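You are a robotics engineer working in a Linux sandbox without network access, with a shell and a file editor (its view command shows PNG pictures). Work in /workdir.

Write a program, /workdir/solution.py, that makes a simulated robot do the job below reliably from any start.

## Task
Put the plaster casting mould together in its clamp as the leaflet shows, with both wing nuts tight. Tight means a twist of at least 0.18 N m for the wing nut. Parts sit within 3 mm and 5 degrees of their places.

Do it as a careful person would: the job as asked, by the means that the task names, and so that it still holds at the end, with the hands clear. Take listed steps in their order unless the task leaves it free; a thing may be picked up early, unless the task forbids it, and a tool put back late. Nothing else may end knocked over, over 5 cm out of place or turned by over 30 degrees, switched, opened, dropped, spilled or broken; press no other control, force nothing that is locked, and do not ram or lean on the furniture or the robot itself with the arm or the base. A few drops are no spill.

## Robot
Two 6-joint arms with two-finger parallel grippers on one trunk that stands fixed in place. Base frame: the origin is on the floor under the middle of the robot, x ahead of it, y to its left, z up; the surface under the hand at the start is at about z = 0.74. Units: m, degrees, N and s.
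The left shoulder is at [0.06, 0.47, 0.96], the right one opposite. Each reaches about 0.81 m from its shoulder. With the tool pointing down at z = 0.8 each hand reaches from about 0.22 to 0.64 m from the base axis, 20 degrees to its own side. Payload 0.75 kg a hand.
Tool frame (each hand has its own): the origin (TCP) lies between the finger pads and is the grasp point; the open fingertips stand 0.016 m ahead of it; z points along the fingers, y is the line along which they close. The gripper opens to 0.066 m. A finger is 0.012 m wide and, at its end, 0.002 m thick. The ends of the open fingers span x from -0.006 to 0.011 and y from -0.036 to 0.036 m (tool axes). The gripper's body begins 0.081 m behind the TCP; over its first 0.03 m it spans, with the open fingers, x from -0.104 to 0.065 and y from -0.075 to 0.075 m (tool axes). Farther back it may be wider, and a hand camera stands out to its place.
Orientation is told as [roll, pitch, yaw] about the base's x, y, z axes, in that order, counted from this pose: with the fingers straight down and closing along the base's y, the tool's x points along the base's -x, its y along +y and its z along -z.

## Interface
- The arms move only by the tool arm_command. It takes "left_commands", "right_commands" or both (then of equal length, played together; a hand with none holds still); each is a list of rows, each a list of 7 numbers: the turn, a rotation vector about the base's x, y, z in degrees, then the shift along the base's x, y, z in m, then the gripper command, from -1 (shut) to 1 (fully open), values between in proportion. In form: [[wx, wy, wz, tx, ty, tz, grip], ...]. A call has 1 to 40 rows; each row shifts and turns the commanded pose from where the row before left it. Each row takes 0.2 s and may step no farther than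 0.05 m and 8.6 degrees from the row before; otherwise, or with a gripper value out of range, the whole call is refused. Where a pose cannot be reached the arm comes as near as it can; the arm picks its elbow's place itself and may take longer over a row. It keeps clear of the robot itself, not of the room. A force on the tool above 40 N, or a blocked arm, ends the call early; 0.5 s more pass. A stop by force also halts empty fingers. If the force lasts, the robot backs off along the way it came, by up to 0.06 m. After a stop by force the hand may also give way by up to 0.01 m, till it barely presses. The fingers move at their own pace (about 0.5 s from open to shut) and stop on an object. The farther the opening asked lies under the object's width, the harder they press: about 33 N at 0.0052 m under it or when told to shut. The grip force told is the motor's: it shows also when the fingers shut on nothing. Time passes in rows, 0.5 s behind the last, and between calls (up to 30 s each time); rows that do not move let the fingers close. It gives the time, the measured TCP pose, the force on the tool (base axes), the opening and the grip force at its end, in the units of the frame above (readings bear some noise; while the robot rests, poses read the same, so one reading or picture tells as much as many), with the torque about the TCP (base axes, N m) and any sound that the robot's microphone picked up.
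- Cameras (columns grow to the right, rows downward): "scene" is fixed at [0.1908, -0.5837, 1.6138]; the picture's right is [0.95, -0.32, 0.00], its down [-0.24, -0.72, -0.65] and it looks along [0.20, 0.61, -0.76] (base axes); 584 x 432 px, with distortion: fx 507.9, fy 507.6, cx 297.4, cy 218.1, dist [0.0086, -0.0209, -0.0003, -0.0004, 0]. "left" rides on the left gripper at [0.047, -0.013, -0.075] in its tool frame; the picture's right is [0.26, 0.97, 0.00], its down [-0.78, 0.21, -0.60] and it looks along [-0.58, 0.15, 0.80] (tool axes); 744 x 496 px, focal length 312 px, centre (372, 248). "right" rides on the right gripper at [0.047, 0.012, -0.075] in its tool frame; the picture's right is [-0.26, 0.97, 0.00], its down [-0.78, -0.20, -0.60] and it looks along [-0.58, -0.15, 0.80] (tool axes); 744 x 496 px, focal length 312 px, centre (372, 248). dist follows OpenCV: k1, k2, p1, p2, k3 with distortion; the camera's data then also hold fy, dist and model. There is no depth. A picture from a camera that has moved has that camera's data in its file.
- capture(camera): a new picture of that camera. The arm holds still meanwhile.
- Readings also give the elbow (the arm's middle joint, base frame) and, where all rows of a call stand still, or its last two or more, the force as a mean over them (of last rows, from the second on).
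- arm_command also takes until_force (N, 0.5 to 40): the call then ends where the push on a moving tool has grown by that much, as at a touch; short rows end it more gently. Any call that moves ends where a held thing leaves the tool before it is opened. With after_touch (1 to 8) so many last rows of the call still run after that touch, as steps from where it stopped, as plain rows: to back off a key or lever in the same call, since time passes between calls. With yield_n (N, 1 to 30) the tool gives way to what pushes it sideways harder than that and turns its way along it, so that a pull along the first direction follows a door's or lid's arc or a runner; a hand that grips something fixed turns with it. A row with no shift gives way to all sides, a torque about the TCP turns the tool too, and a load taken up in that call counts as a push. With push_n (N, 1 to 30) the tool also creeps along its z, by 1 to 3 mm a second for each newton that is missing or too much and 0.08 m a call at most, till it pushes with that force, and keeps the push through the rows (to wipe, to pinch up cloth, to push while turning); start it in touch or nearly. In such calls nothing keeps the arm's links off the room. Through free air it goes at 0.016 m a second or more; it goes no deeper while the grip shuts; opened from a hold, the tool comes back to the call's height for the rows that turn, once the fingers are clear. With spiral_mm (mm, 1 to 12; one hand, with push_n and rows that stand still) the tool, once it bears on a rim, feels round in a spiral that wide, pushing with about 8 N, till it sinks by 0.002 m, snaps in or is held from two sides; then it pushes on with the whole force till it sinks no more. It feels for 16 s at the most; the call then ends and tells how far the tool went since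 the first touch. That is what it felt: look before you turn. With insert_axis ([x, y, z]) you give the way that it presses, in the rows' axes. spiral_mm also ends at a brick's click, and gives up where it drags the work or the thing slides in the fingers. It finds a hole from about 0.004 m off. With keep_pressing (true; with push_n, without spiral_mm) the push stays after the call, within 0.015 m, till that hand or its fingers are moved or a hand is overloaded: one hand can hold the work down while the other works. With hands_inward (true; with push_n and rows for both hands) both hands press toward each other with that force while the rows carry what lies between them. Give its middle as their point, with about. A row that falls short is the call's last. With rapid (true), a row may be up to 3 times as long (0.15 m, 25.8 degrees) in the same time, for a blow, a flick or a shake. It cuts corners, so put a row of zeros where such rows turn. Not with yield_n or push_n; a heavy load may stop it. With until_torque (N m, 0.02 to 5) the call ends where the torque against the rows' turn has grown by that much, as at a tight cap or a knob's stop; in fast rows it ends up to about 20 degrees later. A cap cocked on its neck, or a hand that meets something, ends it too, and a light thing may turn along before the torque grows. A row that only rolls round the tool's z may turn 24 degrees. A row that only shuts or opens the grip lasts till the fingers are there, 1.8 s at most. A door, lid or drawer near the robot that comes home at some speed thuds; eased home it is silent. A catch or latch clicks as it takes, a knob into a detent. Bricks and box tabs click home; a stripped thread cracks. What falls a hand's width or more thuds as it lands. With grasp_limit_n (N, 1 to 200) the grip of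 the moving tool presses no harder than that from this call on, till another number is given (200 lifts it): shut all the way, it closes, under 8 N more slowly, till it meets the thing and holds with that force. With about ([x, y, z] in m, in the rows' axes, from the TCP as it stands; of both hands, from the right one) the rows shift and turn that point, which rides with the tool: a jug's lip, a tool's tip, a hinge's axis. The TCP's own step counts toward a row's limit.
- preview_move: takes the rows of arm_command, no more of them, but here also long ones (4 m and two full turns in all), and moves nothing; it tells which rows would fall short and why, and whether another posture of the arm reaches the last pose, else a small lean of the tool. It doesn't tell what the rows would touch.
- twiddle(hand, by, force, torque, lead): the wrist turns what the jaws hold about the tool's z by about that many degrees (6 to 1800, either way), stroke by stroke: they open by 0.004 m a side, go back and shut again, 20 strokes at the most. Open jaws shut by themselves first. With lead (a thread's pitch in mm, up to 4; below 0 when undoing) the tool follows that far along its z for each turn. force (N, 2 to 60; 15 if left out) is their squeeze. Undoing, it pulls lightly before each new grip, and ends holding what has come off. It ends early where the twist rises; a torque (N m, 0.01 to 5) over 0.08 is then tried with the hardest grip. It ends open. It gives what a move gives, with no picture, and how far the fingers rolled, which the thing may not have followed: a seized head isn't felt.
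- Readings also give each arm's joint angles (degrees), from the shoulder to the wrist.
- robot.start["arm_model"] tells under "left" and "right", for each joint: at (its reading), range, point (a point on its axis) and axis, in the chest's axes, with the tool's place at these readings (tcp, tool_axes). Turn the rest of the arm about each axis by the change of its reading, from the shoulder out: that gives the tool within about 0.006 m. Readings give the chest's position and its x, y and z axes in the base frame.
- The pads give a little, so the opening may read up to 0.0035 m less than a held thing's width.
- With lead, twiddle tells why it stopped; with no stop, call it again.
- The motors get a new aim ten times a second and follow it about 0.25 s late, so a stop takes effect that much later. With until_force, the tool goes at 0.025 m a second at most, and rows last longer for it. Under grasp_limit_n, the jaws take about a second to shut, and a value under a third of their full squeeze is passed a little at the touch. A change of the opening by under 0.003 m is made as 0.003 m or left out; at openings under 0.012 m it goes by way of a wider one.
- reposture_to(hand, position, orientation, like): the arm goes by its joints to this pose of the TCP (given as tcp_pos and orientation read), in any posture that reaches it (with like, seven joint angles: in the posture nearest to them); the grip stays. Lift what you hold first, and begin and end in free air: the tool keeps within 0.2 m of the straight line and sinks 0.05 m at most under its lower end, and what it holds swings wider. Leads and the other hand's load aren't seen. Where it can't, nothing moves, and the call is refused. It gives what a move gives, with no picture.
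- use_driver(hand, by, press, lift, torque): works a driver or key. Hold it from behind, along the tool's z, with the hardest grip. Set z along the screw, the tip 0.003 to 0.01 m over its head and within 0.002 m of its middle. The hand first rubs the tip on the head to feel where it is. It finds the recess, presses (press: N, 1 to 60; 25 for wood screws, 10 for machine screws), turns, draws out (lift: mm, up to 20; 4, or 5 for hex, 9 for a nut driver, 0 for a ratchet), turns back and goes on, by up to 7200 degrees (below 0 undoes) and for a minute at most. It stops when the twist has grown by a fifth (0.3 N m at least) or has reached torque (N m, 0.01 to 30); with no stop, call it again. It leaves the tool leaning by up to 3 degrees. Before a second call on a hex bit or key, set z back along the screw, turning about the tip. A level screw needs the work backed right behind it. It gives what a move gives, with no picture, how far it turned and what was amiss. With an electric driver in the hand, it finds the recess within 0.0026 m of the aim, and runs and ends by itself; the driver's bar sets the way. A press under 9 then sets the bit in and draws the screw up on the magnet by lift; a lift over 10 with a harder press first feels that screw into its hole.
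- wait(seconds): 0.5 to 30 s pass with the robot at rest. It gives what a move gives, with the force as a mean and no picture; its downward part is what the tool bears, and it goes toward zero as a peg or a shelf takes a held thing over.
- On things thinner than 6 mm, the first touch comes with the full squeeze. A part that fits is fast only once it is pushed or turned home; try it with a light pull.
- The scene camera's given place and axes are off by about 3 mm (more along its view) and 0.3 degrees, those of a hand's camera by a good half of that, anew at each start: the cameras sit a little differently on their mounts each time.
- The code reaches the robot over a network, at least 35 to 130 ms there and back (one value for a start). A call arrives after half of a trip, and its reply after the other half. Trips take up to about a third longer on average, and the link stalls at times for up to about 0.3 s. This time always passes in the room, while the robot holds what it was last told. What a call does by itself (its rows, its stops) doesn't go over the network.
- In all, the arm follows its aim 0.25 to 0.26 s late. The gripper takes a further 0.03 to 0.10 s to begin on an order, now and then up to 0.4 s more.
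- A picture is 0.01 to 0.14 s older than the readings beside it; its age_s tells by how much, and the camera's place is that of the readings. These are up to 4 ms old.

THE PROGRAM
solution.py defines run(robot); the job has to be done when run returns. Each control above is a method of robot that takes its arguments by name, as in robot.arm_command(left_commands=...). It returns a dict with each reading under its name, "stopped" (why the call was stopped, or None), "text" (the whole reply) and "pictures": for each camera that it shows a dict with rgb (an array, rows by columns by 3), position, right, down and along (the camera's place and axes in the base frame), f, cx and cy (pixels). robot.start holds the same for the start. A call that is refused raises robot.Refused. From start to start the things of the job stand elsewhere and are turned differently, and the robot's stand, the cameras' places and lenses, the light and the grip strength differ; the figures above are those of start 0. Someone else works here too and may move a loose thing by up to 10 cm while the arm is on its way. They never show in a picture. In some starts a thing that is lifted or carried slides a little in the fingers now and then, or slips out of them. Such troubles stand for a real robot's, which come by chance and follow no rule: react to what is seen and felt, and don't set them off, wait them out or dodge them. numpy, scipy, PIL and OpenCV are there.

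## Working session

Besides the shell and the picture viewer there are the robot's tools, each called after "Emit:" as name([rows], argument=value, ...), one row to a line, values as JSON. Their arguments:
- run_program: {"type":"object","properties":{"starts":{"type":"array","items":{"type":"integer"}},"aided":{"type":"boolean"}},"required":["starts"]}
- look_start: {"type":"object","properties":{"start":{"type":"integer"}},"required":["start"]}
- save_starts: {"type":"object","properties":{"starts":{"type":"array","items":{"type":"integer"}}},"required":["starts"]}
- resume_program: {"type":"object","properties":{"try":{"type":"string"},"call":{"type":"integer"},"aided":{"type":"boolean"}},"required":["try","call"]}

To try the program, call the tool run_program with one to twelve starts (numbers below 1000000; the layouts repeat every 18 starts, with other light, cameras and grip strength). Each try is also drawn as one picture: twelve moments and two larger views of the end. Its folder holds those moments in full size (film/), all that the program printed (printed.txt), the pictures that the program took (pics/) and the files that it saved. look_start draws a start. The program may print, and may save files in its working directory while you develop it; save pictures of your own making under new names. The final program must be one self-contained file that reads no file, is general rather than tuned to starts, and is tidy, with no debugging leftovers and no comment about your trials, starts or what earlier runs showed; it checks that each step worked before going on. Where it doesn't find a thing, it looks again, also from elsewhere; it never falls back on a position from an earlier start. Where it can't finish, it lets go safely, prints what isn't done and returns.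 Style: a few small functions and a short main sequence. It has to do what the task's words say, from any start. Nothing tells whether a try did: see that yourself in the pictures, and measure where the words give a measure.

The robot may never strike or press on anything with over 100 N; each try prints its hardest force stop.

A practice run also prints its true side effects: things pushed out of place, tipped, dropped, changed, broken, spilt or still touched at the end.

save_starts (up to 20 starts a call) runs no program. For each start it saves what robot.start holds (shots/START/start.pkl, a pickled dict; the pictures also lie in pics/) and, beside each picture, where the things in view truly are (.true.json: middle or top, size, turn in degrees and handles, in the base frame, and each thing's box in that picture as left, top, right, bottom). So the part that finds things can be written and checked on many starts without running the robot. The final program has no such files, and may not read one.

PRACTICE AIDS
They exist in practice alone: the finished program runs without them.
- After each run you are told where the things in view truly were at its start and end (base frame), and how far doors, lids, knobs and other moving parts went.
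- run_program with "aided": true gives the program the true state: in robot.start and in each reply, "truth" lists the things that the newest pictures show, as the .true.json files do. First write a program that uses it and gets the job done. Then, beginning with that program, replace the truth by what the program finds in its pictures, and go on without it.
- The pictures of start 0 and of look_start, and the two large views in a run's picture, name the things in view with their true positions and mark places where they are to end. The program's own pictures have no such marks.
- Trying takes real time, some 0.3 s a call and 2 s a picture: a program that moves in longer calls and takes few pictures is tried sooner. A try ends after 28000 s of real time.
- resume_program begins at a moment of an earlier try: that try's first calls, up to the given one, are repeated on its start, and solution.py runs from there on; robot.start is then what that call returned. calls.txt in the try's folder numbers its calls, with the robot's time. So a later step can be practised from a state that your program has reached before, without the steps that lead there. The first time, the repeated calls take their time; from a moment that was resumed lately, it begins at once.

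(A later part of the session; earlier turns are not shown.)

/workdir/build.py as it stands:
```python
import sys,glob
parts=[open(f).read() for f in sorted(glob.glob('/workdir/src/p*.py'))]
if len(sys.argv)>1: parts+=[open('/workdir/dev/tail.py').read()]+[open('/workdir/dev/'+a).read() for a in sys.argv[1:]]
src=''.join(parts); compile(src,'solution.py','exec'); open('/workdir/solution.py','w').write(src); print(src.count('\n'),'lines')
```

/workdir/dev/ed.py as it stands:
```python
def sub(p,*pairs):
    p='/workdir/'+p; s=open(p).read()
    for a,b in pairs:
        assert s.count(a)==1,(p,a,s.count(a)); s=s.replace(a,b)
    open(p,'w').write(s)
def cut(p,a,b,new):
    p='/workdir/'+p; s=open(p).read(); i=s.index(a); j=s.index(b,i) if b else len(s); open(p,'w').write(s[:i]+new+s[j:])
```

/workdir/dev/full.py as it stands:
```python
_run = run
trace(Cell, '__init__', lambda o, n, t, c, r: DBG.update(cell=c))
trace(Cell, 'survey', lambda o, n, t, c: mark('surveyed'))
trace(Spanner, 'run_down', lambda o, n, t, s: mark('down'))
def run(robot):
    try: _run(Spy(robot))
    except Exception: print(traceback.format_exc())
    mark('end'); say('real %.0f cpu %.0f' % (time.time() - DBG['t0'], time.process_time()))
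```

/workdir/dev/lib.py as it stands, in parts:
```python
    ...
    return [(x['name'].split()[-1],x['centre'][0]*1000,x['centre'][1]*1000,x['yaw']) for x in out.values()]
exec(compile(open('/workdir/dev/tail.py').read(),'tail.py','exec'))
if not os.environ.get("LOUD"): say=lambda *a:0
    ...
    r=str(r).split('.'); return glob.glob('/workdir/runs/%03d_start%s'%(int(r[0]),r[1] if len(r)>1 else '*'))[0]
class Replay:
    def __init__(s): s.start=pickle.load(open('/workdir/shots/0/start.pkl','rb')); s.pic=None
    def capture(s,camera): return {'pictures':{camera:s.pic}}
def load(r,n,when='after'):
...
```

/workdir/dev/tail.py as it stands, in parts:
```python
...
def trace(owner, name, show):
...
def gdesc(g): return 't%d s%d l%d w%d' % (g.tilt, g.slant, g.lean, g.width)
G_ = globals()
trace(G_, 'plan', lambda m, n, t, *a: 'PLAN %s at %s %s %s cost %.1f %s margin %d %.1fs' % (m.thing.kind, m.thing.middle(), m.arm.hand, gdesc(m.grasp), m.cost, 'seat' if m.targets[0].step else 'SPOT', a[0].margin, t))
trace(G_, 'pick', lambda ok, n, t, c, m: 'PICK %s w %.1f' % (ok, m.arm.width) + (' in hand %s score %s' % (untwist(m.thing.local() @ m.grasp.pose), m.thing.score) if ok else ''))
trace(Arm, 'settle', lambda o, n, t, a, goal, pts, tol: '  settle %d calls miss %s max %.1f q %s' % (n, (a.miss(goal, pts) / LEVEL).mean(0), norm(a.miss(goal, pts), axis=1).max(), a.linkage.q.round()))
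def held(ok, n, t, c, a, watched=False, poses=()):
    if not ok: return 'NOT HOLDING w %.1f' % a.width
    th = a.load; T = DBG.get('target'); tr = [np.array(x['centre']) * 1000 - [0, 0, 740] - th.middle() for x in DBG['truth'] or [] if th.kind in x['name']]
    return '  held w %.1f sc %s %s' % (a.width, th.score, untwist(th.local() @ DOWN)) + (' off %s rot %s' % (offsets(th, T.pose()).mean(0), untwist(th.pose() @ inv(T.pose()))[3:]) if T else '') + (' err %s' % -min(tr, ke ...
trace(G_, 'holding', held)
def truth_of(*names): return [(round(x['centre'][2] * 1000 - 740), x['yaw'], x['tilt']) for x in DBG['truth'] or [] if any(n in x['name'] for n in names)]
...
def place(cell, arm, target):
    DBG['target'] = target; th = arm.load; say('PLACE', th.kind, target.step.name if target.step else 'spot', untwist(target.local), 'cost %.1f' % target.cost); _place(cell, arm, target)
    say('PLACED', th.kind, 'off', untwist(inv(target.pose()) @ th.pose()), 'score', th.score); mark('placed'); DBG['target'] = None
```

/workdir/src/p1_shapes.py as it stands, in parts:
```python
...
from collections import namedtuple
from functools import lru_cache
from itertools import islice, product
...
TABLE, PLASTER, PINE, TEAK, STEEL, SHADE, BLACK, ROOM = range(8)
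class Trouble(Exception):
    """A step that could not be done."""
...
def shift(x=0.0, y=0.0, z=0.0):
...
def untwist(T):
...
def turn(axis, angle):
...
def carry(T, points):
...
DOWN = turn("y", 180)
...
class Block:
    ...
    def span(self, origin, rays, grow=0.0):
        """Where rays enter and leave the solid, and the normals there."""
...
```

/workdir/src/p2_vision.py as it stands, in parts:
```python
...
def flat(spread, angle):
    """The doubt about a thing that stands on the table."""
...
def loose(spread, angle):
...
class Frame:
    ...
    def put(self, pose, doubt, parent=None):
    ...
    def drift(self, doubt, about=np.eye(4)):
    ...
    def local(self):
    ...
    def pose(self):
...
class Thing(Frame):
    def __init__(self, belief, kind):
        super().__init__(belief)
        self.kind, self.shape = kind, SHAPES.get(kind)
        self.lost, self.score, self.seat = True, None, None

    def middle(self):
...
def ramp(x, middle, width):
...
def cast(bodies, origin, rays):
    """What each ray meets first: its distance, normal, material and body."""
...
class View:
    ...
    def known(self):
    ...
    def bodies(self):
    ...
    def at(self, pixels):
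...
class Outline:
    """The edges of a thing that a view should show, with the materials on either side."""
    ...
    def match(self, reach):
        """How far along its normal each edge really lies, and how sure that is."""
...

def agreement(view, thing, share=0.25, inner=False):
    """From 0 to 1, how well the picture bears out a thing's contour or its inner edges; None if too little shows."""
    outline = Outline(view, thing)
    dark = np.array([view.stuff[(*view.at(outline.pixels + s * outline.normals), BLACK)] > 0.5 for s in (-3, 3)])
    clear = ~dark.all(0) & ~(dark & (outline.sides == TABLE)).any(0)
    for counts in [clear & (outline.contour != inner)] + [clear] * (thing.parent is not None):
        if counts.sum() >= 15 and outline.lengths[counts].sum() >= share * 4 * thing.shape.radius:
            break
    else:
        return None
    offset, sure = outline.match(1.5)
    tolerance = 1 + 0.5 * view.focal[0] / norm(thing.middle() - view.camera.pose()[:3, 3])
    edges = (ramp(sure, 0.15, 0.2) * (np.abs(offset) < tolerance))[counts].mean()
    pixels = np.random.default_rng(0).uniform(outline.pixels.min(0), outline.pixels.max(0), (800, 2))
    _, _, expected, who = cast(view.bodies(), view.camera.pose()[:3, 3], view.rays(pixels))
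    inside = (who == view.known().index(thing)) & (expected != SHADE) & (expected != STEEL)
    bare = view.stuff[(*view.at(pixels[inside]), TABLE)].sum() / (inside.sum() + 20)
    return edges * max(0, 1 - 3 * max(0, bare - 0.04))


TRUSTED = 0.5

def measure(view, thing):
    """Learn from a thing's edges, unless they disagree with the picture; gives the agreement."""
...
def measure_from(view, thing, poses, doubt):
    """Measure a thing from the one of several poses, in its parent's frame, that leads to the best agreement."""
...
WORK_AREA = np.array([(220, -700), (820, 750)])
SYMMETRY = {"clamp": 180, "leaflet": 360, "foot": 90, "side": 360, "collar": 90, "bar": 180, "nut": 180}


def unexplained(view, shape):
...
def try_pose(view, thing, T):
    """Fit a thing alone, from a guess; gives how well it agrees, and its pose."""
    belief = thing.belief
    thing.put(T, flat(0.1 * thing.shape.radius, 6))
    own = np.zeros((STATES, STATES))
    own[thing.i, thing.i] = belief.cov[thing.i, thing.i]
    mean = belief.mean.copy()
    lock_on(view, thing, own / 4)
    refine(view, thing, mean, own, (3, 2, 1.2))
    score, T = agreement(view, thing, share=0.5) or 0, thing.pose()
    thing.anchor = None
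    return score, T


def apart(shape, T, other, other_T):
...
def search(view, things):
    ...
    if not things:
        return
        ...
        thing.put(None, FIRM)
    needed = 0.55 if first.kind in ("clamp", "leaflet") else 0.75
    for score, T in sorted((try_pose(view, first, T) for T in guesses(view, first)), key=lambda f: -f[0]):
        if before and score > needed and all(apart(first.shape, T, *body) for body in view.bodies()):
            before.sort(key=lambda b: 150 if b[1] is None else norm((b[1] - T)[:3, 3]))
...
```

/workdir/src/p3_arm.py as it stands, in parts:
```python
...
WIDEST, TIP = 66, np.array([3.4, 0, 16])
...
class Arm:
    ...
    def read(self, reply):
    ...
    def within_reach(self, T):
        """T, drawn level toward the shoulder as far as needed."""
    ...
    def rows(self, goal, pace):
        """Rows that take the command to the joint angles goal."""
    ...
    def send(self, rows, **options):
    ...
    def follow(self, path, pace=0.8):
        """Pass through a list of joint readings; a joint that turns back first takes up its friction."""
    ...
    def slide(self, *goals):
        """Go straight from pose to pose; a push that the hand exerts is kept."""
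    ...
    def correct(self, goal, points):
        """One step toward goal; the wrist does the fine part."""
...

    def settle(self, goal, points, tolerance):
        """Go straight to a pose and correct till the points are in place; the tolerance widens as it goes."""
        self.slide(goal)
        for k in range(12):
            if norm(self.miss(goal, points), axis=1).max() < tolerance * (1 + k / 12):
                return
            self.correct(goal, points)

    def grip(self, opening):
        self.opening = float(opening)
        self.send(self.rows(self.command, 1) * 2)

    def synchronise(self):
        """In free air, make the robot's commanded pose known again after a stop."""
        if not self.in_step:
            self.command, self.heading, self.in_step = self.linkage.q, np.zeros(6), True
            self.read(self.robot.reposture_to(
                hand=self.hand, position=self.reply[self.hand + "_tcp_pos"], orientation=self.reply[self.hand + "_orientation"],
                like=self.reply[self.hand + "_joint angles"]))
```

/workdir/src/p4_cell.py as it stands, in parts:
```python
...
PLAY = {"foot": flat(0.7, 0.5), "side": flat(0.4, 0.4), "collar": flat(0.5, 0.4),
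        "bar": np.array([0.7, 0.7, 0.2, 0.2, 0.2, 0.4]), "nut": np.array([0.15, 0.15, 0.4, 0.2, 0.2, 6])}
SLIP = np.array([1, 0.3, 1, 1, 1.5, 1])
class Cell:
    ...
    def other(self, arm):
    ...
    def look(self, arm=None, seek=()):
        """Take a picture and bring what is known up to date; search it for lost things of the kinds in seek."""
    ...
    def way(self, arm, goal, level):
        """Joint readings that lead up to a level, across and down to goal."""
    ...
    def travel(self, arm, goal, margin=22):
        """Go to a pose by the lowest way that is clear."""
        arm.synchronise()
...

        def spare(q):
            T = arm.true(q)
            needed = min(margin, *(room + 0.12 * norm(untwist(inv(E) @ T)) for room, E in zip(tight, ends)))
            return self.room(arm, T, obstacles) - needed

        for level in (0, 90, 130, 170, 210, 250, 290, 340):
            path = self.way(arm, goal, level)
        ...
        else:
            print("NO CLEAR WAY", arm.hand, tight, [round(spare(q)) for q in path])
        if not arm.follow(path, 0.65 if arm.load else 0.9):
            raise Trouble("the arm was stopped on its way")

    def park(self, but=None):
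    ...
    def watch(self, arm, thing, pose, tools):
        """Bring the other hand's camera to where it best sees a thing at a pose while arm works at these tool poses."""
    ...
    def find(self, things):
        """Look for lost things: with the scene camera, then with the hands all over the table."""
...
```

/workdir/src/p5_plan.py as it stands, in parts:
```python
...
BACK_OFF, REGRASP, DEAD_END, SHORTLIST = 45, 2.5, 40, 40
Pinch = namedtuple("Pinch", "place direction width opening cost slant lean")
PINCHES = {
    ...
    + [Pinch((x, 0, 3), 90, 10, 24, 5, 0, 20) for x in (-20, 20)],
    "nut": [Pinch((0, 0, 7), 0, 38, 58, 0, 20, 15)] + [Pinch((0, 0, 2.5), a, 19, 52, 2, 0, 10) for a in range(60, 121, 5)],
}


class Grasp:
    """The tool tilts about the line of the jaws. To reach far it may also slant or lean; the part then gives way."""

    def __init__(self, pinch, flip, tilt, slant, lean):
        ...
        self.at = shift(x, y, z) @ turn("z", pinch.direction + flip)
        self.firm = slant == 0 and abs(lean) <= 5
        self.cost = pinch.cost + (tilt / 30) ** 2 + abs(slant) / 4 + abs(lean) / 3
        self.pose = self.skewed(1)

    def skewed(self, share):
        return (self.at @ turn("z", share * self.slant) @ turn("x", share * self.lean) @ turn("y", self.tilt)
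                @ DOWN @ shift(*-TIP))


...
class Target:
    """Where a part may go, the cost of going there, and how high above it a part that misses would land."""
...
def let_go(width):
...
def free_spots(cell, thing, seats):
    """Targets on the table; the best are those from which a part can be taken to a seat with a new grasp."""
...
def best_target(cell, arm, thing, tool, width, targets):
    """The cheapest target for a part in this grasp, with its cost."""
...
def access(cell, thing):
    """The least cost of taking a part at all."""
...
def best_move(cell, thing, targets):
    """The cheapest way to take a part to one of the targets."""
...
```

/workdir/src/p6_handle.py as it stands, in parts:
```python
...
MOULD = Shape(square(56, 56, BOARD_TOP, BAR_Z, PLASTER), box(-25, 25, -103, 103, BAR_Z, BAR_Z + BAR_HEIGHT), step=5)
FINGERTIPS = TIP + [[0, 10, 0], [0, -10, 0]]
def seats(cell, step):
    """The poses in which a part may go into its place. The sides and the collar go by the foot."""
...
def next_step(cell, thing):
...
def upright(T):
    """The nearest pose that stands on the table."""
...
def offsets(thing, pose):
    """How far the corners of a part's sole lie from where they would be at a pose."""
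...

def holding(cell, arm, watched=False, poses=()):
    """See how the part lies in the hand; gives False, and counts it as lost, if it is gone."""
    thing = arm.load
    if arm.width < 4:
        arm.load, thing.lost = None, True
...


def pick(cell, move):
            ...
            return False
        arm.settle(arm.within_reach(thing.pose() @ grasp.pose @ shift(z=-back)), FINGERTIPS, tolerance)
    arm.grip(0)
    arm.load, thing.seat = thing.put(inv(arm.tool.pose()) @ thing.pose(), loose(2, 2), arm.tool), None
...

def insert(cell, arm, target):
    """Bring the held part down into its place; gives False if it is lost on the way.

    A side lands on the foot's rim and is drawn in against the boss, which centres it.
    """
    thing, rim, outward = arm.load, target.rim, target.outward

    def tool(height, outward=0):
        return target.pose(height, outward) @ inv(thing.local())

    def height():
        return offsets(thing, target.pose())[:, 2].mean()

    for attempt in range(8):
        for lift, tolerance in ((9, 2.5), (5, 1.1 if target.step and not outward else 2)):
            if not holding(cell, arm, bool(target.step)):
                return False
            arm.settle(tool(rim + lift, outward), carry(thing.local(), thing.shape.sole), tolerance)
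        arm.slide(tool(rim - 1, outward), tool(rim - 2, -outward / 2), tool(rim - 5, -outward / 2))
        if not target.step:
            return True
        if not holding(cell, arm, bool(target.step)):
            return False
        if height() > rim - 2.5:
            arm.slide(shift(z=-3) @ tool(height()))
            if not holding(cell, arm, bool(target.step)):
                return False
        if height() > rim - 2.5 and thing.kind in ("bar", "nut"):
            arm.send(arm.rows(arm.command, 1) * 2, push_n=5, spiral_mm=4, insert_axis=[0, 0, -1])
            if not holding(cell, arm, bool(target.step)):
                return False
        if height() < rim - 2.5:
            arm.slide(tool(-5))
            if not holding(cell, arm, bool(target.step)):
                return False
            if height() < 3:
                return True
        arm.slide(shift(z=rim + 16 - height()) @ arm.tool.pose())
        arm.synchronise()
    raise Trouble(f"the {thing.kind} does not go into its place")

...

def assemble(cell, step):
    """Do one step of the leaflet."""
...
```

```bash
cd /workdir/dev; cat > /tmp/e.py <<'E'
import sys; sys.path.insert(0,'/workdir/dev')
from ed import *
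cut('src/p2_vision.py','def agreement(','TRUSTED = 0.5','''def mismatch(view, thing, outline):
    """The share of a thing's picture that shows bare table, or plaster where the table should show through a hole."""
    T, eye = thing.pose(), view.camera.pose()[:3, 3]
    pixels = np.random.default_rng(0).uniform(outline.pixels.min(0), outline.pixels.max(0), (800, 2))
    rays, seen = view.rays(pixels), view.stuff[view.at(pixels)]
    _, _, expected, who = cast(view.bodies(), eye, rays)
    enter, leave, _, _ = thing.shape.blocks[0].span(carry(inv(T), eye), rays @ T[:3, :3])
    inside = (who == view.known().index(thing)) & (expected != SHADE) & (expected != STEEL)
    return (seen[inside, TABLE].sum() + seen[(enter < leave) & (expected == TABLE), PLASTER].sum()) / (inside.sum() + 20)


def agreement(view, thing, share=0.25, inner=False):
    """From 0 to 1, how well the picture bears out a thing's contour or its inner edges; None if too little shows."""
    outline = Outline(view, thing)
    dark = np.array([view.stuff[(*view.at(outline.pixels + s * outline.normals), BLACK)] > 0.5 for s in (-3, 3)])
    clear = ~dark.all(0) & ~(dark & (outline.sides == TABLE)).any(0)
    for counts in [clear & (outline.contour != inner)] + [clear] * (thing.parent is not None):
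        if counts.sum() >= 15 and outline.lengths[counts].sum() >= share * 4 * thing.shape.radius:
            offset, sure = outline.match(1.5)
            tolerance = 1 + 0.5 * view.focal[0] / norm(thing.middle() - view.camera.pose()[:3, 3])
            edges = (ramp(sure, 0.15, 0.2) * (np.abs(offset) < tolerance))[counts].mean()
            return edges * np.clip(1.12 - 3 * mismatch(view, thing, outline), 0, 1)
    return None


''')
sub('src/p2_vision.py',('''    score, T = agreement(view, thing, share=0.5) or 0, thing.pose()
''','''    score, T = agreement(view, thing, share=0.5) or 0, thing.pose()
    if thing.kind in INNER_SLACK:
        score = min(score, (agreement(view, thing, inner=True) or 0) + INNER_SLACK[thing.kind])
'''),('''"bar": 180, "nut": 180}
''','''"bar": 180, "nut": 180}
INNER_SLACK = {"foot": 0.08, "collar": 0.3}  # These two have the same contour.
'''))
E
python /tmp/e.py; sed -i 's/        if t.kind in(.foot.,.collar.): t.anchor=None/        if t.kind in("foot","collar") or t.parent is c.foot: t.anchor=None/' t11.py; python t11.py
```

```text
0 f@f  36/37   f@c  20/12   c@f  18/11   c@c  58/28  
1 f@f  76/85   f@c  51/43   c@f  38/32   c@c  94/87  
2 f@f 100/97   f@c  17/9    c@f  32/24   c@c  95/65  
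3 f@f  81/97   f@c  24/16   c@f  24/29   c@c  89/59  
4 f@f  78/92   f@c  17/9    c@f  32/36   c@c  88/58  
5 f@f  58/98   f@c  24/16   c@f  19/34   c@c  91/61  
6 f@f  99/99   f@c  27/19   c@f  32/22   c@c  64/78  
7 f@f  99/94   f@c  21/13   c@f  23/24   c@c  72/65  
8 f@f  93/97   f@c  51/43   c@f  42/46   c@c  89/67  
9 f@f  93/99   f@c  25/17   c@f  30/23   c@c  77/72  
10 f@f 100/97   f@c  10/21   c@f  51/34   c@c  93/97  
11 f@f  99/95   f@c  23/15   c@f  40/36   c@c  89/71  
12 f@f  95/87   f@c  30/22   c@f  44/30   c@c  56/37  
13 f@f  51/43   f@c  44/36   c@f  40/22   c@c  98/82  
14 f@f  40/58   f@c  25/17   c@f  34/33   c@c 100/77  
15 f@f  51/49   f@c  61/53   c@f  21/4    c@c  88/80  
16 f@f 100/97   f@c  16/8    c@f  38/33   c@c 100/70  
17 f@f  96/88   f@c  22/14   c@f  32/19   c@c  81/76  
('23.9', 8) f@f  93/100  f@c  25/17   c@f  30/24   c@c  69/72  
('23.9', 9) f@f   0/99   f@c   0/-    c@f  30/3    c@c   0/-   
('23.9', 11) f@f   0/-    f@c   0/-    c@f   0/-    c@c   0/-   
('23.9', 12) f@f  89/97   f@c  20/12   c@f   3/2    c@c  86/81  
('23.9', 13) f@f  88/97   f@c  24/16   c@f   1/1    c@c  83/86  
('23.9', 79) f@c  24/16   c@c  66/75  
('23.9', 80) f@c  14/6    c@c  59/67  
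('23.9', 82) f@c  13/5    c@c  99/92  
('23.9', 83) f@c  14/6    c@c  98/90  
('23.4', 3) f@f  64/56   f@c  25/17   c@f   9/8    c@c  96/66  
('23.4', 5) f@f  71/63   f@c   0/-    c@f  33/47   c@c   0/-   
('23.4', 6) f@f   0/65   f@c  42/34   c@f   0/36   c@c  81/76  
('23.4', 10) f@f  94/86   f@c   0/-    c@f   3/0    c@c   0/-   
('23.4', 11) f@f 100/95   f@c   0/-    c@f   6/0    c@c   0/-   
('23.4', 113) f@c  10/2    c@c  78/48  
('23.4', 114) f@c  10/2    c@c  48/18  
('17', 2) f@f   0/-    f@c   0/-    c@f   0/-    c@c   0/-   
('17', 3) f@f   0/96   f@c   0/-    c@f   0/79   c@c   0/-   
('17', 4) f@f   0/-    f@c   0/-    c@f   0/-    c@c   0/-   
('17', 5) f@f   0/-    f@c   0/-    c@f   0/-    c@c   0/-   
('17', 6) f@f  70/62   f@c  31/23   c@f  34/36   c@c  91/73  
('17', 7) f@f   0/-    f@c   0/-    c@f   0/-    c@c   0/-   
('17', 8) f@f  95/92   f@c  31/23   c@f  38/35   c@c  83/53  
('17', 9) f@f 100/95   f@c   0/-    c@f   3/0    c@c   0/-   
```

```bash
cd /workdir/dev; cat > /tmp/e.py <<'E'
import sys; sys.path.insert(0,'/workdir/dev')
from ed import *
sub('src/p2_vision.py',('''INNER_SLACK = {"foot": 0.08, "collar": 0.3}  # These two have the same contour.
''','''NEEDED = {"clamp": 0.55, "leaflet": 0.55, "foot": 0.75, "side": 0.75, "collar": 0.62, "bar": 0.75, "nut": 0.75}
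INNER_SLACK = {"foot": 0.15, "collar": 0.45}  # Only their inner edges tell these two apart.
'''),('''    needed = 0.55 if first.kind in ("clamp", "leaflet") else 0.75
''',''),('score > needed and','score > NEEDED[first.kind] and'))
cut('src/p3_arm.py','    def settle(','    def grip(','''    def settle(self, goal, points, tolerance):
        """Go straight to a pose and correct till the points are in place; gives whether they came near."""
        self.slide(goal)
        for k in range(8):
            miss = norm(self.miss(goal, points), axis=1).max()
            if miss < tolerance * (1 + k / 10) or k == 7 or self.reply["stopped"]:
                return miss < 2 * tolerance
            self.correct(goal, points)

''')
cut('src/p3_arm.py','    def synchronise(',None,'''    def synchronise(self):
        """In free air, make the robot's commanded pose known again after a stop."""
        if not self.in_step:
            self.command, self.heading, self.in_step = self.linkage.q, np.zeros(6), True
            with suppress(self.robot.Refused):
                self.read(self.robot.reposture_to(
                    hand=self.hand, position=self.reply[self.hand + "_tcp_pos"],
                    orientation=self.reply[self.hand + "_orientation"], like=self.reply[self.hand + "_joint angles"]))
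''')
sub('src/p1_shapes.py',('from functools','from contextlib import suppress\nfrom functools'))
cut('src/p4_cell.py','        for level in (0, 90','        if not arm.follow(path','''        best = -np.inf, None
        for level in (0, 90, 130, 170, 210, 250, 290, 340):
            path = self.way(arm, goal, level)
            least = min(0, *map(spare, path))
            best = max(best, (least - level / 200, path), key=lambda b: b[0])
            if least == 0:
                break
''')
sub('src/p4_cell.py',('if not arm.follow(path, 0.65','if not arm.follow(best[1], 0.65'),('the lowest way that is clear."""','the lowest way that is clear, or else by the clearest."""'),
 ('room + 0.12 * norm','room + 0.1 * norm'))
sub('src/p5_plan.py',
('''    "nut": [Pinch((0, 0, 7), 0, 38, 58, 0, 20, 15)] + [Pinch((0, 0, 2.5), a, 19, 52, 2, 0, 10) for a in range(60, 121, 5)],
''','''    "nut": [Pinch((0, 0, 7), 0, 38, 58, 0, 20, 15)] + [Pinch((0, 0, 2.5), a, 19, 52, 2, 0, 10) for a in range(60, 121, 5)]
    + [Pinch((0, y, 10), 90, 4, 22, 3, 24, 10) for y in (-17, 17)],
'''),
('''        self.firm = slant == 0 and abs(lean) <= 5
''','''        self.firm = slant == 0 and abs(lean) <= 5 and pinch.width > 5
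'''),
('''        return (self.at @ turn("z", share * self.slant) @ turn("x", share * self.lean) @ turn("y", self.tilt)
                @ DOWN @ shift(*-TIP))
''','''        return (self.at @ turn("z", share * self.slant) @ shift(x=-5 * np.sin(np.radians(self.tilt)))
                @ turn("x", share * self.lean) @ turn("y", self.tilt) @ DOWN @ shift(*-TIP))
'''))
sub('src/p6_handle.py',('arm.width < 4:','arm.width < 0.8:'),
('''        arm.settle(arm.within_reach(thing.pose() @ grasp.pose @ shift(z=-back)), FINGERTIPS, tolerance)
''','''        if not arm.settle(arm.within_reach(thing.pose() @ grasp.pose @ shift(z=-back)), FINGERTIPS, tolerance):
            arm.slide(arm.within_reach(arm.tool.pose() @ shift(z=-BACK_OFF)))
            return False
'''))
cut('src/p6_handle.py','def insert(','def assemble(','''def insert(cell, arm, target):
    """Bring the held part down into its place.

    A side is drawn in against the foot's boss, which centres it. The bar and the nuts may feel for the rods.
    """
    thing, rim, outward = arm.load, target.rim, target.outward

    def tool(height, outward=0):
        return target.pose(height, outward) @ inv(thing.local())

    def height():
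        check_hold(cell, arm, watched=bool(target.step))
        return offsets(thing, target.pose())[:, 2].mean()

    for _ in range(8):
        for lift, tolerance in ((9, 2.5), (5, 1.1 if target.step and not outward else 2)):
            height()
            arm.settle(tool(rim + lift, outward), carry(thing.local(), thing.shape.sole), tolerance)
        arm.slide(tool(rim + 2, outward), tool(rim + 1, -outward / 2), tool(rim - 5, -outward / 2))
        if not target.step:
            return
        now = height()
        if now > rim - 2.5:
            arm.slide(tool(now + 2, -outward / 4), tool(now - 3, -outward / 4))
            now = height()
        if now > rim - 2.5 and thing.kind in ("bar", "nut"):
            arm.send(arm.rows(arm.command, 1) * 2, push_n=5, spiral_mm=4, insert_axis=[0, 0, -1])
            now = height()
        if 1 < now < rim - 2.5:
            arm.slide(tool(-5))
            now = height()
        if now < 2.5:
            return
        arm.slide(shift(z=rim + 16 - now) @ arm.tool.pose())
        arm.synchronise()
    raise Trouble(f"the {thing.kind} does not go into its place")


def check_seat(cell, arm, thing, target):
    """See with both cameras that a part has stayed in its seat; if not, it counts as loose again."""
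    scores = []
    for eye in (arm, cell.other(arm)):
        view = cell.look(eye)
        scores += [] if thing.score is None else [thing.score]
    if max(scores, default=1) < TRUSTED:
        seat = thing.pose()
        thing.lost = (measure(view, thing.put(seat, loose(4, 5))) or 0) < TRUSTED
        if thing.lost or norm(offsets(thing, seat), axis=1).max() > 3:
            thing.seat = None
        else:
            thing.put(target.step.pose, PLAY[thing.kind], target.base)


def place(cell, arm, target):
    """Put the held part down at a target, draw back and see where it is."""
    thing, step = arm.load, target.step
    down, above = (T @ inv(thing.local()) for T in (target.pose(), target.above()))
    cell.travel(arm, arm.within_reach(above))
    if step:
        cell.watch(arm, thing, target.pose(), [down, above, down @ shift(z=-BACK_OFF)])
    insert(cell, arm, target)
    arm.grip(let_go(arm.width))
    arm.load = None
    if step:
        thing.put(step.pose, PLAY[thing.kind], target.base).seat = step
    else:
        thing.put(upright(thing.pose()), flat(2, 2))
    arm.slide(arm.within_reach(arm.tool.pose() @ shift(z=-BACK_OFF)))
    if step:
        check_seat(cell, arm, thing, target)
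    else:
        cell.look(arm)


def target_for_load(cell, arm, targets):
    """The best target for the way that a part really lies in the hand, if any."""
    for cell.margin in (4, 2, 0, -3):
        target = best_target(cell, arm, arm.load, inv(arm.load.local()), arm.width, targets)[1]
        if target:
            return target
    return None


def set_down(cell):
    """Put whatever is held on a free spot of the table, or else back where it came from."""
    for arm in cell.arms:
        if arm.load:
            spots = free_spots(cell, arm.load, seats(cell, next_step(cell, arm.load)))
            place(cell, arm, target_for_load(cell, arm, spots) or Target(arm.load.origin, 0))


def carry_out(cell, move):
    """Pick a part and put it at one of the move's targets, or else on the table."""
    try:
        pick(cell, move)
        target = target_for_load(cell, move.arm, move.targets)
        if target:
            place(cell, move.arm, target)
        set_down(cell)
    except Trouble as trouble:
        print(f"Trying again, since {trouble}.")
        with suppress(Trouble):
            set_down(cell)


def hemmed_in(cell, thing):
    """Whether the finished mould would make a part much harder to take."""
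    cell.margin = 5
    now, cell.reserved = access(cell, thing), [(MOULD, cell.clamp.pose())]
    later, cell.reserved = access(cell, thing), []
    return later > now + 2 * REGRASP


def fetch_early(cell):
    """Bring out the parts that the finished mould would hem in."""
    for thing, _ in product(cell.parts[1:], range(3)):
        if not thing.lost and hemmed_in(cell, thing):
            move = best_move(cell, thing, free_spots(cell, thing, seats(cell, next_step(cell, thing))))
            if move.cost < DEAD_END:
                carry_out(cell, move)
                cell.find([thing])


''')
cut('src/p6_handle.py','def holding(','def insert(','''def check_hold(cell, arm, watched=False, poses=()):
    """See how the part lies in the hand, with the other hand's camera too if it watches."""
    thing = arm.load
    if arm.width < 0.8:
        arm.load, thing.lost = None, True
        thing.put(upright(thing.pose()), flat(20, 20))
        raise Trouble(f"the {thing.kind} is not in the hand")
    fingertips = inv(thing.local()) @ shift(*TIP)
    thing.drift(SLIP / 2, fingertips)
    for eye in [arm] + [cell.other(arm)] * watched:
        view = cell.look(eye)
    if poses:
        measure_from(view, thing, [thing.local(), *poses], loose(3, 4))
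    elif thing.score is not None and thing.score < TRUSTED:
        thing.drift(4 * SLIP, fingertips)
        thing.score = measure(view, thing)


def pick(cell, move):
    """Take a part and lift it."""
    arm, thing, grasp = move.arm, move.thing, move.grasp
    cell.park(but=arm)
    arm.opening, thing.origin = grasp.opening, thing.pose()
    cell.travel(arm, arm.within_reach(thing.origin @ grasp.pose @ shift(z=-BACK_OFF)))
    for back, tolerance in ((22, 2.5), (0, 1.5)):
        cell.look(arm)
        if thing.lost or norm(offsets(thing, thing.origin), axis=1).max() > 15:
            raise Trouble(f"the {thing.kind} is not where it was")
        if not arm.settle(arm.within_reach(thing.pose() @ grasp.pose @ shift(z=-back)), FINGERTIPS, tolerance):
            arm.slide(arm.within_reach(arm.tool.pose() @ shift(z=-BACK_OFF)))
            raise Trouble(f"the fingers did not get to the {thing.kind}")
    arm.grip(0)
    arm.load = thing.put(inv(arm.tool.pose()) @ thing.pose(), loose(2, 2), arm.tool)
    arm.slide(arm.within_reach(shift(z=25) @ arm.tool.pose()))
    check_hold(cell, arm, poses=[] if grasp.firm else [inv(grasp.skewed(share)) for share in (0.5, 0)])


''')
sub('src/p2_vision.py',('self.lost, self.score, self.seat = True, None, None','self.lost, self.score, self.seat, self.origin = True, None, None, None'))
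sub('dev/tail.py',("trace(G_, 'pick', lambda ok, n, t, c, m: 'PICK %s w %.1f' % (ok, m.arm.width) + (' in hand %s score %s' % (untwist(m.thing.local() @ m.grasp.pose), m.thing.score) if ok else ''))",
 "trace(G_, 'pick', lambda ok, n, t, c, m: 'PICK %s %s %s w %.1f' % (m.thing.kind, m.arm.hand, gdesc(m.grasp), m.arm.width) + (' in hand %s score %.2f' % (untwist(m.thing.local() @ m.grasp.pose), m.thing.score or -1)))"),
 ("    if not ok: return 'NOT HOLDING w %.1f' % a.width\n",""),("trace(G_, 'holding', held)","trace(G_, 'check_hold', held)"),
 ("'score', th.score); mark","'score %.2f' % (th.score or -1), 'UNSEATED' * bool(target.step and not th.seat)); mark"))
sub('dev/lib.py',("class Replay:\n","class Replay:\n    Refused=KeyError\n"))
E
python /tmp/e.py; (python t7.py 0 1 2 3 4 5 6 7 8 > /tmp/t7a.txt &  python t7.py 9 10 11 12 13 14 15 16 17 > /tmp/t7b.txt; wait); cat /tmp/t7a.txt /tmp/t7b.txt
```

```text
0 [490.  -2.] f l 2 t20 | s r 4 t40 | s* r 4 t5 | s l 1 t15 | s* r 7 t25/l5 | s r 1 t15 | s* l 12 t20/l-20 | s l 1 t15 | c l 1 t15 | b l 2 t25 | n r 4 t40 | n r 1 t10 19s
1 [580.  50.] f l 3 t35 | s l 12 t30/l-5 L12 | s* r 4 t5 | s l 1 t25 | s* r 7 t0 | s l 5 t50 | s* r 5 t20 | s l 2 t25 | c l 2 t30 | b l 4 t40 | n l 1 t20 | n r 2 t35 17s
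2 [488.  -1.] f l 1 t20 | s r 4 t35 | s r 4 t45 | s r 2 t10 | s l 4 t35/hi | c l 1 t15 | b l 2 t25 | n* r 3 t0 | n l 0 t10 | n r 1 t15 6s
3 [537. -56.] f l 10 t55 | s r 4 t40 | s r 3 t35 | s r 1 t15 | s r 1 t15 | c l 3 t40 | b* l 14 t20/l-10/hub | b r 2 t30 | n r 3 t35 | n r 3 t25/hub 5s
4 [535. 252.] EARLY nut l 11 t40/l5 | f l 0 t5 | s l 1 t15 | s l 2 t15 | s* r 3 t5 | s l 0 t0 | s* r 4 t20 | s l 0 t5 | c l 0 t5 | b l 8 t0/l5/hub | n l 0 t5 | n l 0 t5 9s
5 [487.   1.] f l 1 t15 | s r 3 t40 | s l 1 t15 | s r 1 t15 | s r 1 t15 | c l 2 t15 | b l 2 t25 | n r 4 t45 | n r 0 t10 4s
6 [482.  -4.] f l 1 t15 | s r 3 t35 | s r 3 t40 | s r 1 t10 | s* r 13 t50/s-20 | s r 1 t15 | c l 1 t15 | b* l 15 t45/s16 | b l 2 t25 | n l 0 t10 | n r 0 t10 7s
7 [585.  92.] f l 2 t20 | s* r 11 t5 | s l 8 t30/l-5 L6 | s* r 4 t0 | s l 1 t20 | s l 3 t40 | s* r 4 t5 | s l 1 t20 | c l 1 t20 | b* l 12 t35/s-12 | b l 3 t35 | n l 1 t15 | n l 4 t40 21s
8 [525. -42.] f r 1 t15 | s r 4 t40 | s r 3 t35 | s r 2 t15 | s* r 10 t25/l15 | s r 1 t15 | c l 2 t35 | b l 5 t45 | n r 3 t35 | n r 1 t10 5s
9 [ 481. -101.] f r 0 t5 | s r 1 t15 | s r 1 t10 | s r 0 t5 | s r 1 t10 | c l 3 t40 | b l 5 t45 | n r 1 t20 | n r 0 t5 8s
10 [487. 106.] EARLY side l 7 t45 | EARLY nut l 9 t20/l-15 | f l 0 t0 | s l 1 t15 | s l 2 t0 | s* r 3 t5 | s l 0 t10 | s* r 4 t10 | s l 0 t5 | c l 0 t5 | b l 0 t5 | n l 0 t5 | n r 2 t25 13s
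11 [487.   4.] EARLY side r 14 t55/s-20 | f l 1 t15 | s r 4 t35 | s l 1 t15 | s r 1 t15 | s r 1 t15 | c l 1 t15 | b l 2 t25 | n r 4 t40 | n r 1 t10 7s
12 [541. -47.] f r 2 t35 | s r 6 t35/l-5 | s r 4 t40 | s r 2 t15 | s* r 10 t20/l-15 | s r 1 t15 | c l 3 t40 | b* l 5 t15 | b r 2 t30 | n l 1 t25 | n r 1 t10 12s
13 [485. 103.] f l 0 t0 | s l 1 t15 | s* r 3 t5 | s l 0 t5 | s* r 3 t0 | s l 0 t10 | s* r 7 t40/l5 | s l 0 t5 | c l 0 t5 | b l 1 t25 | n l 1 t25 | n r 1 t25 10s
14 [497. 149.] f l 0 t5 | s* r 3 t5 | s l 0 t5 | s* r 3 t5 | s l 0 t5 | s* r 3 t15 | s l 0 t5 | s* l 16 t20/s20/l20 | s l 0 t5 | c l 0 t5 | b l 0 t5 | n l 0 t5 | n l 1 t10 14s
15 [535. 100.] EARLY side l 11 t55/s10 | f l 1 t10 | s l 2 t30 | s* r 3 t5 | s l 0 t5 | s* r 4 t5 | s l 1 t25 | s* r 3 t5 | s l 1 t15 | c l 0 t5 | b l 1 t20 | n l 3 t40 | n r 2 t35 10s
16 [489. 151.] f l 0 t5 | s l 0 t5 | s* r 3 t5 | s l 0 t5 | s* r 3 t5 | s l 0 t0 | s* r 8 t55 | s l 0 t5 | c l 0 t5 | b l 0 t5 | n l 4 t25/hub | n r 4 t35/hub 9s
17 [538.  48.] f l 1 t20 | s l 5 t35/l5 | s* r 3 t0 | s l 1 t15 | s r 3 t45 | s* r 5 t25 | s l 1 t15 | c l 1 t15 | b l 2 t30 | n l 1 t25 | n r 2 t25 12s
```

```bash
cd /workdir/dev; cat > /tmp/e.py <<'E'
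import sys; sys.path.insert(0,'/workdir/dev')
from ed import *
cut('src/p5_plan.py','Pinch = namedtuple','class Grasp','''Pinch = namedtuple("Pinch", "place direction width opening cost slant lean past", defaults=(0, 0, 0, 0))
PINCHES = {
    "foot": [Pinch((0, 0, 15), a, 42, 62, past=5) for a in range(0, 180, 15)],
    "side": [Pinch((0, 37, z), 0, 15, 36, cost, slant=40, lean=20) for z, cost in ((53, 0), (58, 1.5))],
    "collar": [Pinch(carry(turn("z", a), np.array([0, 43, 8.5])), a, 24, 44, slant=30) for a in range(0, 360, 90)],
    "bar": [Pinch((0, y, 3), 90, 50, 66, (y / 30) ** 2, slant=16) for y in range(-60, 61, 15)]
    + [Pinch((x, 0, 3), 90, 10, 24, cost=5, lean=20) for x in (-20, 20)],
    "nut": [Pinch((0, 0, 7), 0, 38, 58, slant=20, lean=15, past=5)]
    + [Pinch((0, 0, 2.5), a, 19, 52, cost=2, lean=10, past=7) for a in range(60, 121, 5)]
    + [Pinch((0, y, 10), 90, 4, 22, cost=3, slant=24, lean=10, past=5) for y in (-17, 17)],
}


''')
sub('src/p5_plan.py',('shift(x=-5 * np.sin(np.radians(self.tilt)))','shift(x=-self.past)'),
('''        self.pose = self.skewed(1)
''','''        self.past = pinch.past * np.sin(np.radians(tilt))  # Tilted fingers reach past the middle of a round part.
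        self.pose = self.skewed(1)
'''))
E
python /tmp/e.py; python t7.py 1 7; cd ..; python build.py full.py
```

```text
1 [580.  50.] f l 3 t35 | s l 11 t30/l-5 L12 | s* r 4 t5 | s l 1 t25 | s* r 7 t0 | s l 5 t50 | s* r 6 t20 | s l 2 t20 | c l 2 t30 | b l 4 t40 | n l 1 t20 | n r 2 t35 16s
7 [585.  92.] f l 2 t20 | s* r 11 t5 | s l 8 t30/l-5 L6 | s* r 4 t0 | s l 1 t20 | s l 3 t40 | s* r 4 t5 | s l 1 t20 | c l 1 t20 | b* l 12 t40/s-12 | b l 3 t35 | n l 1 t15 | n l 4 t40 19s
1550 lines
```

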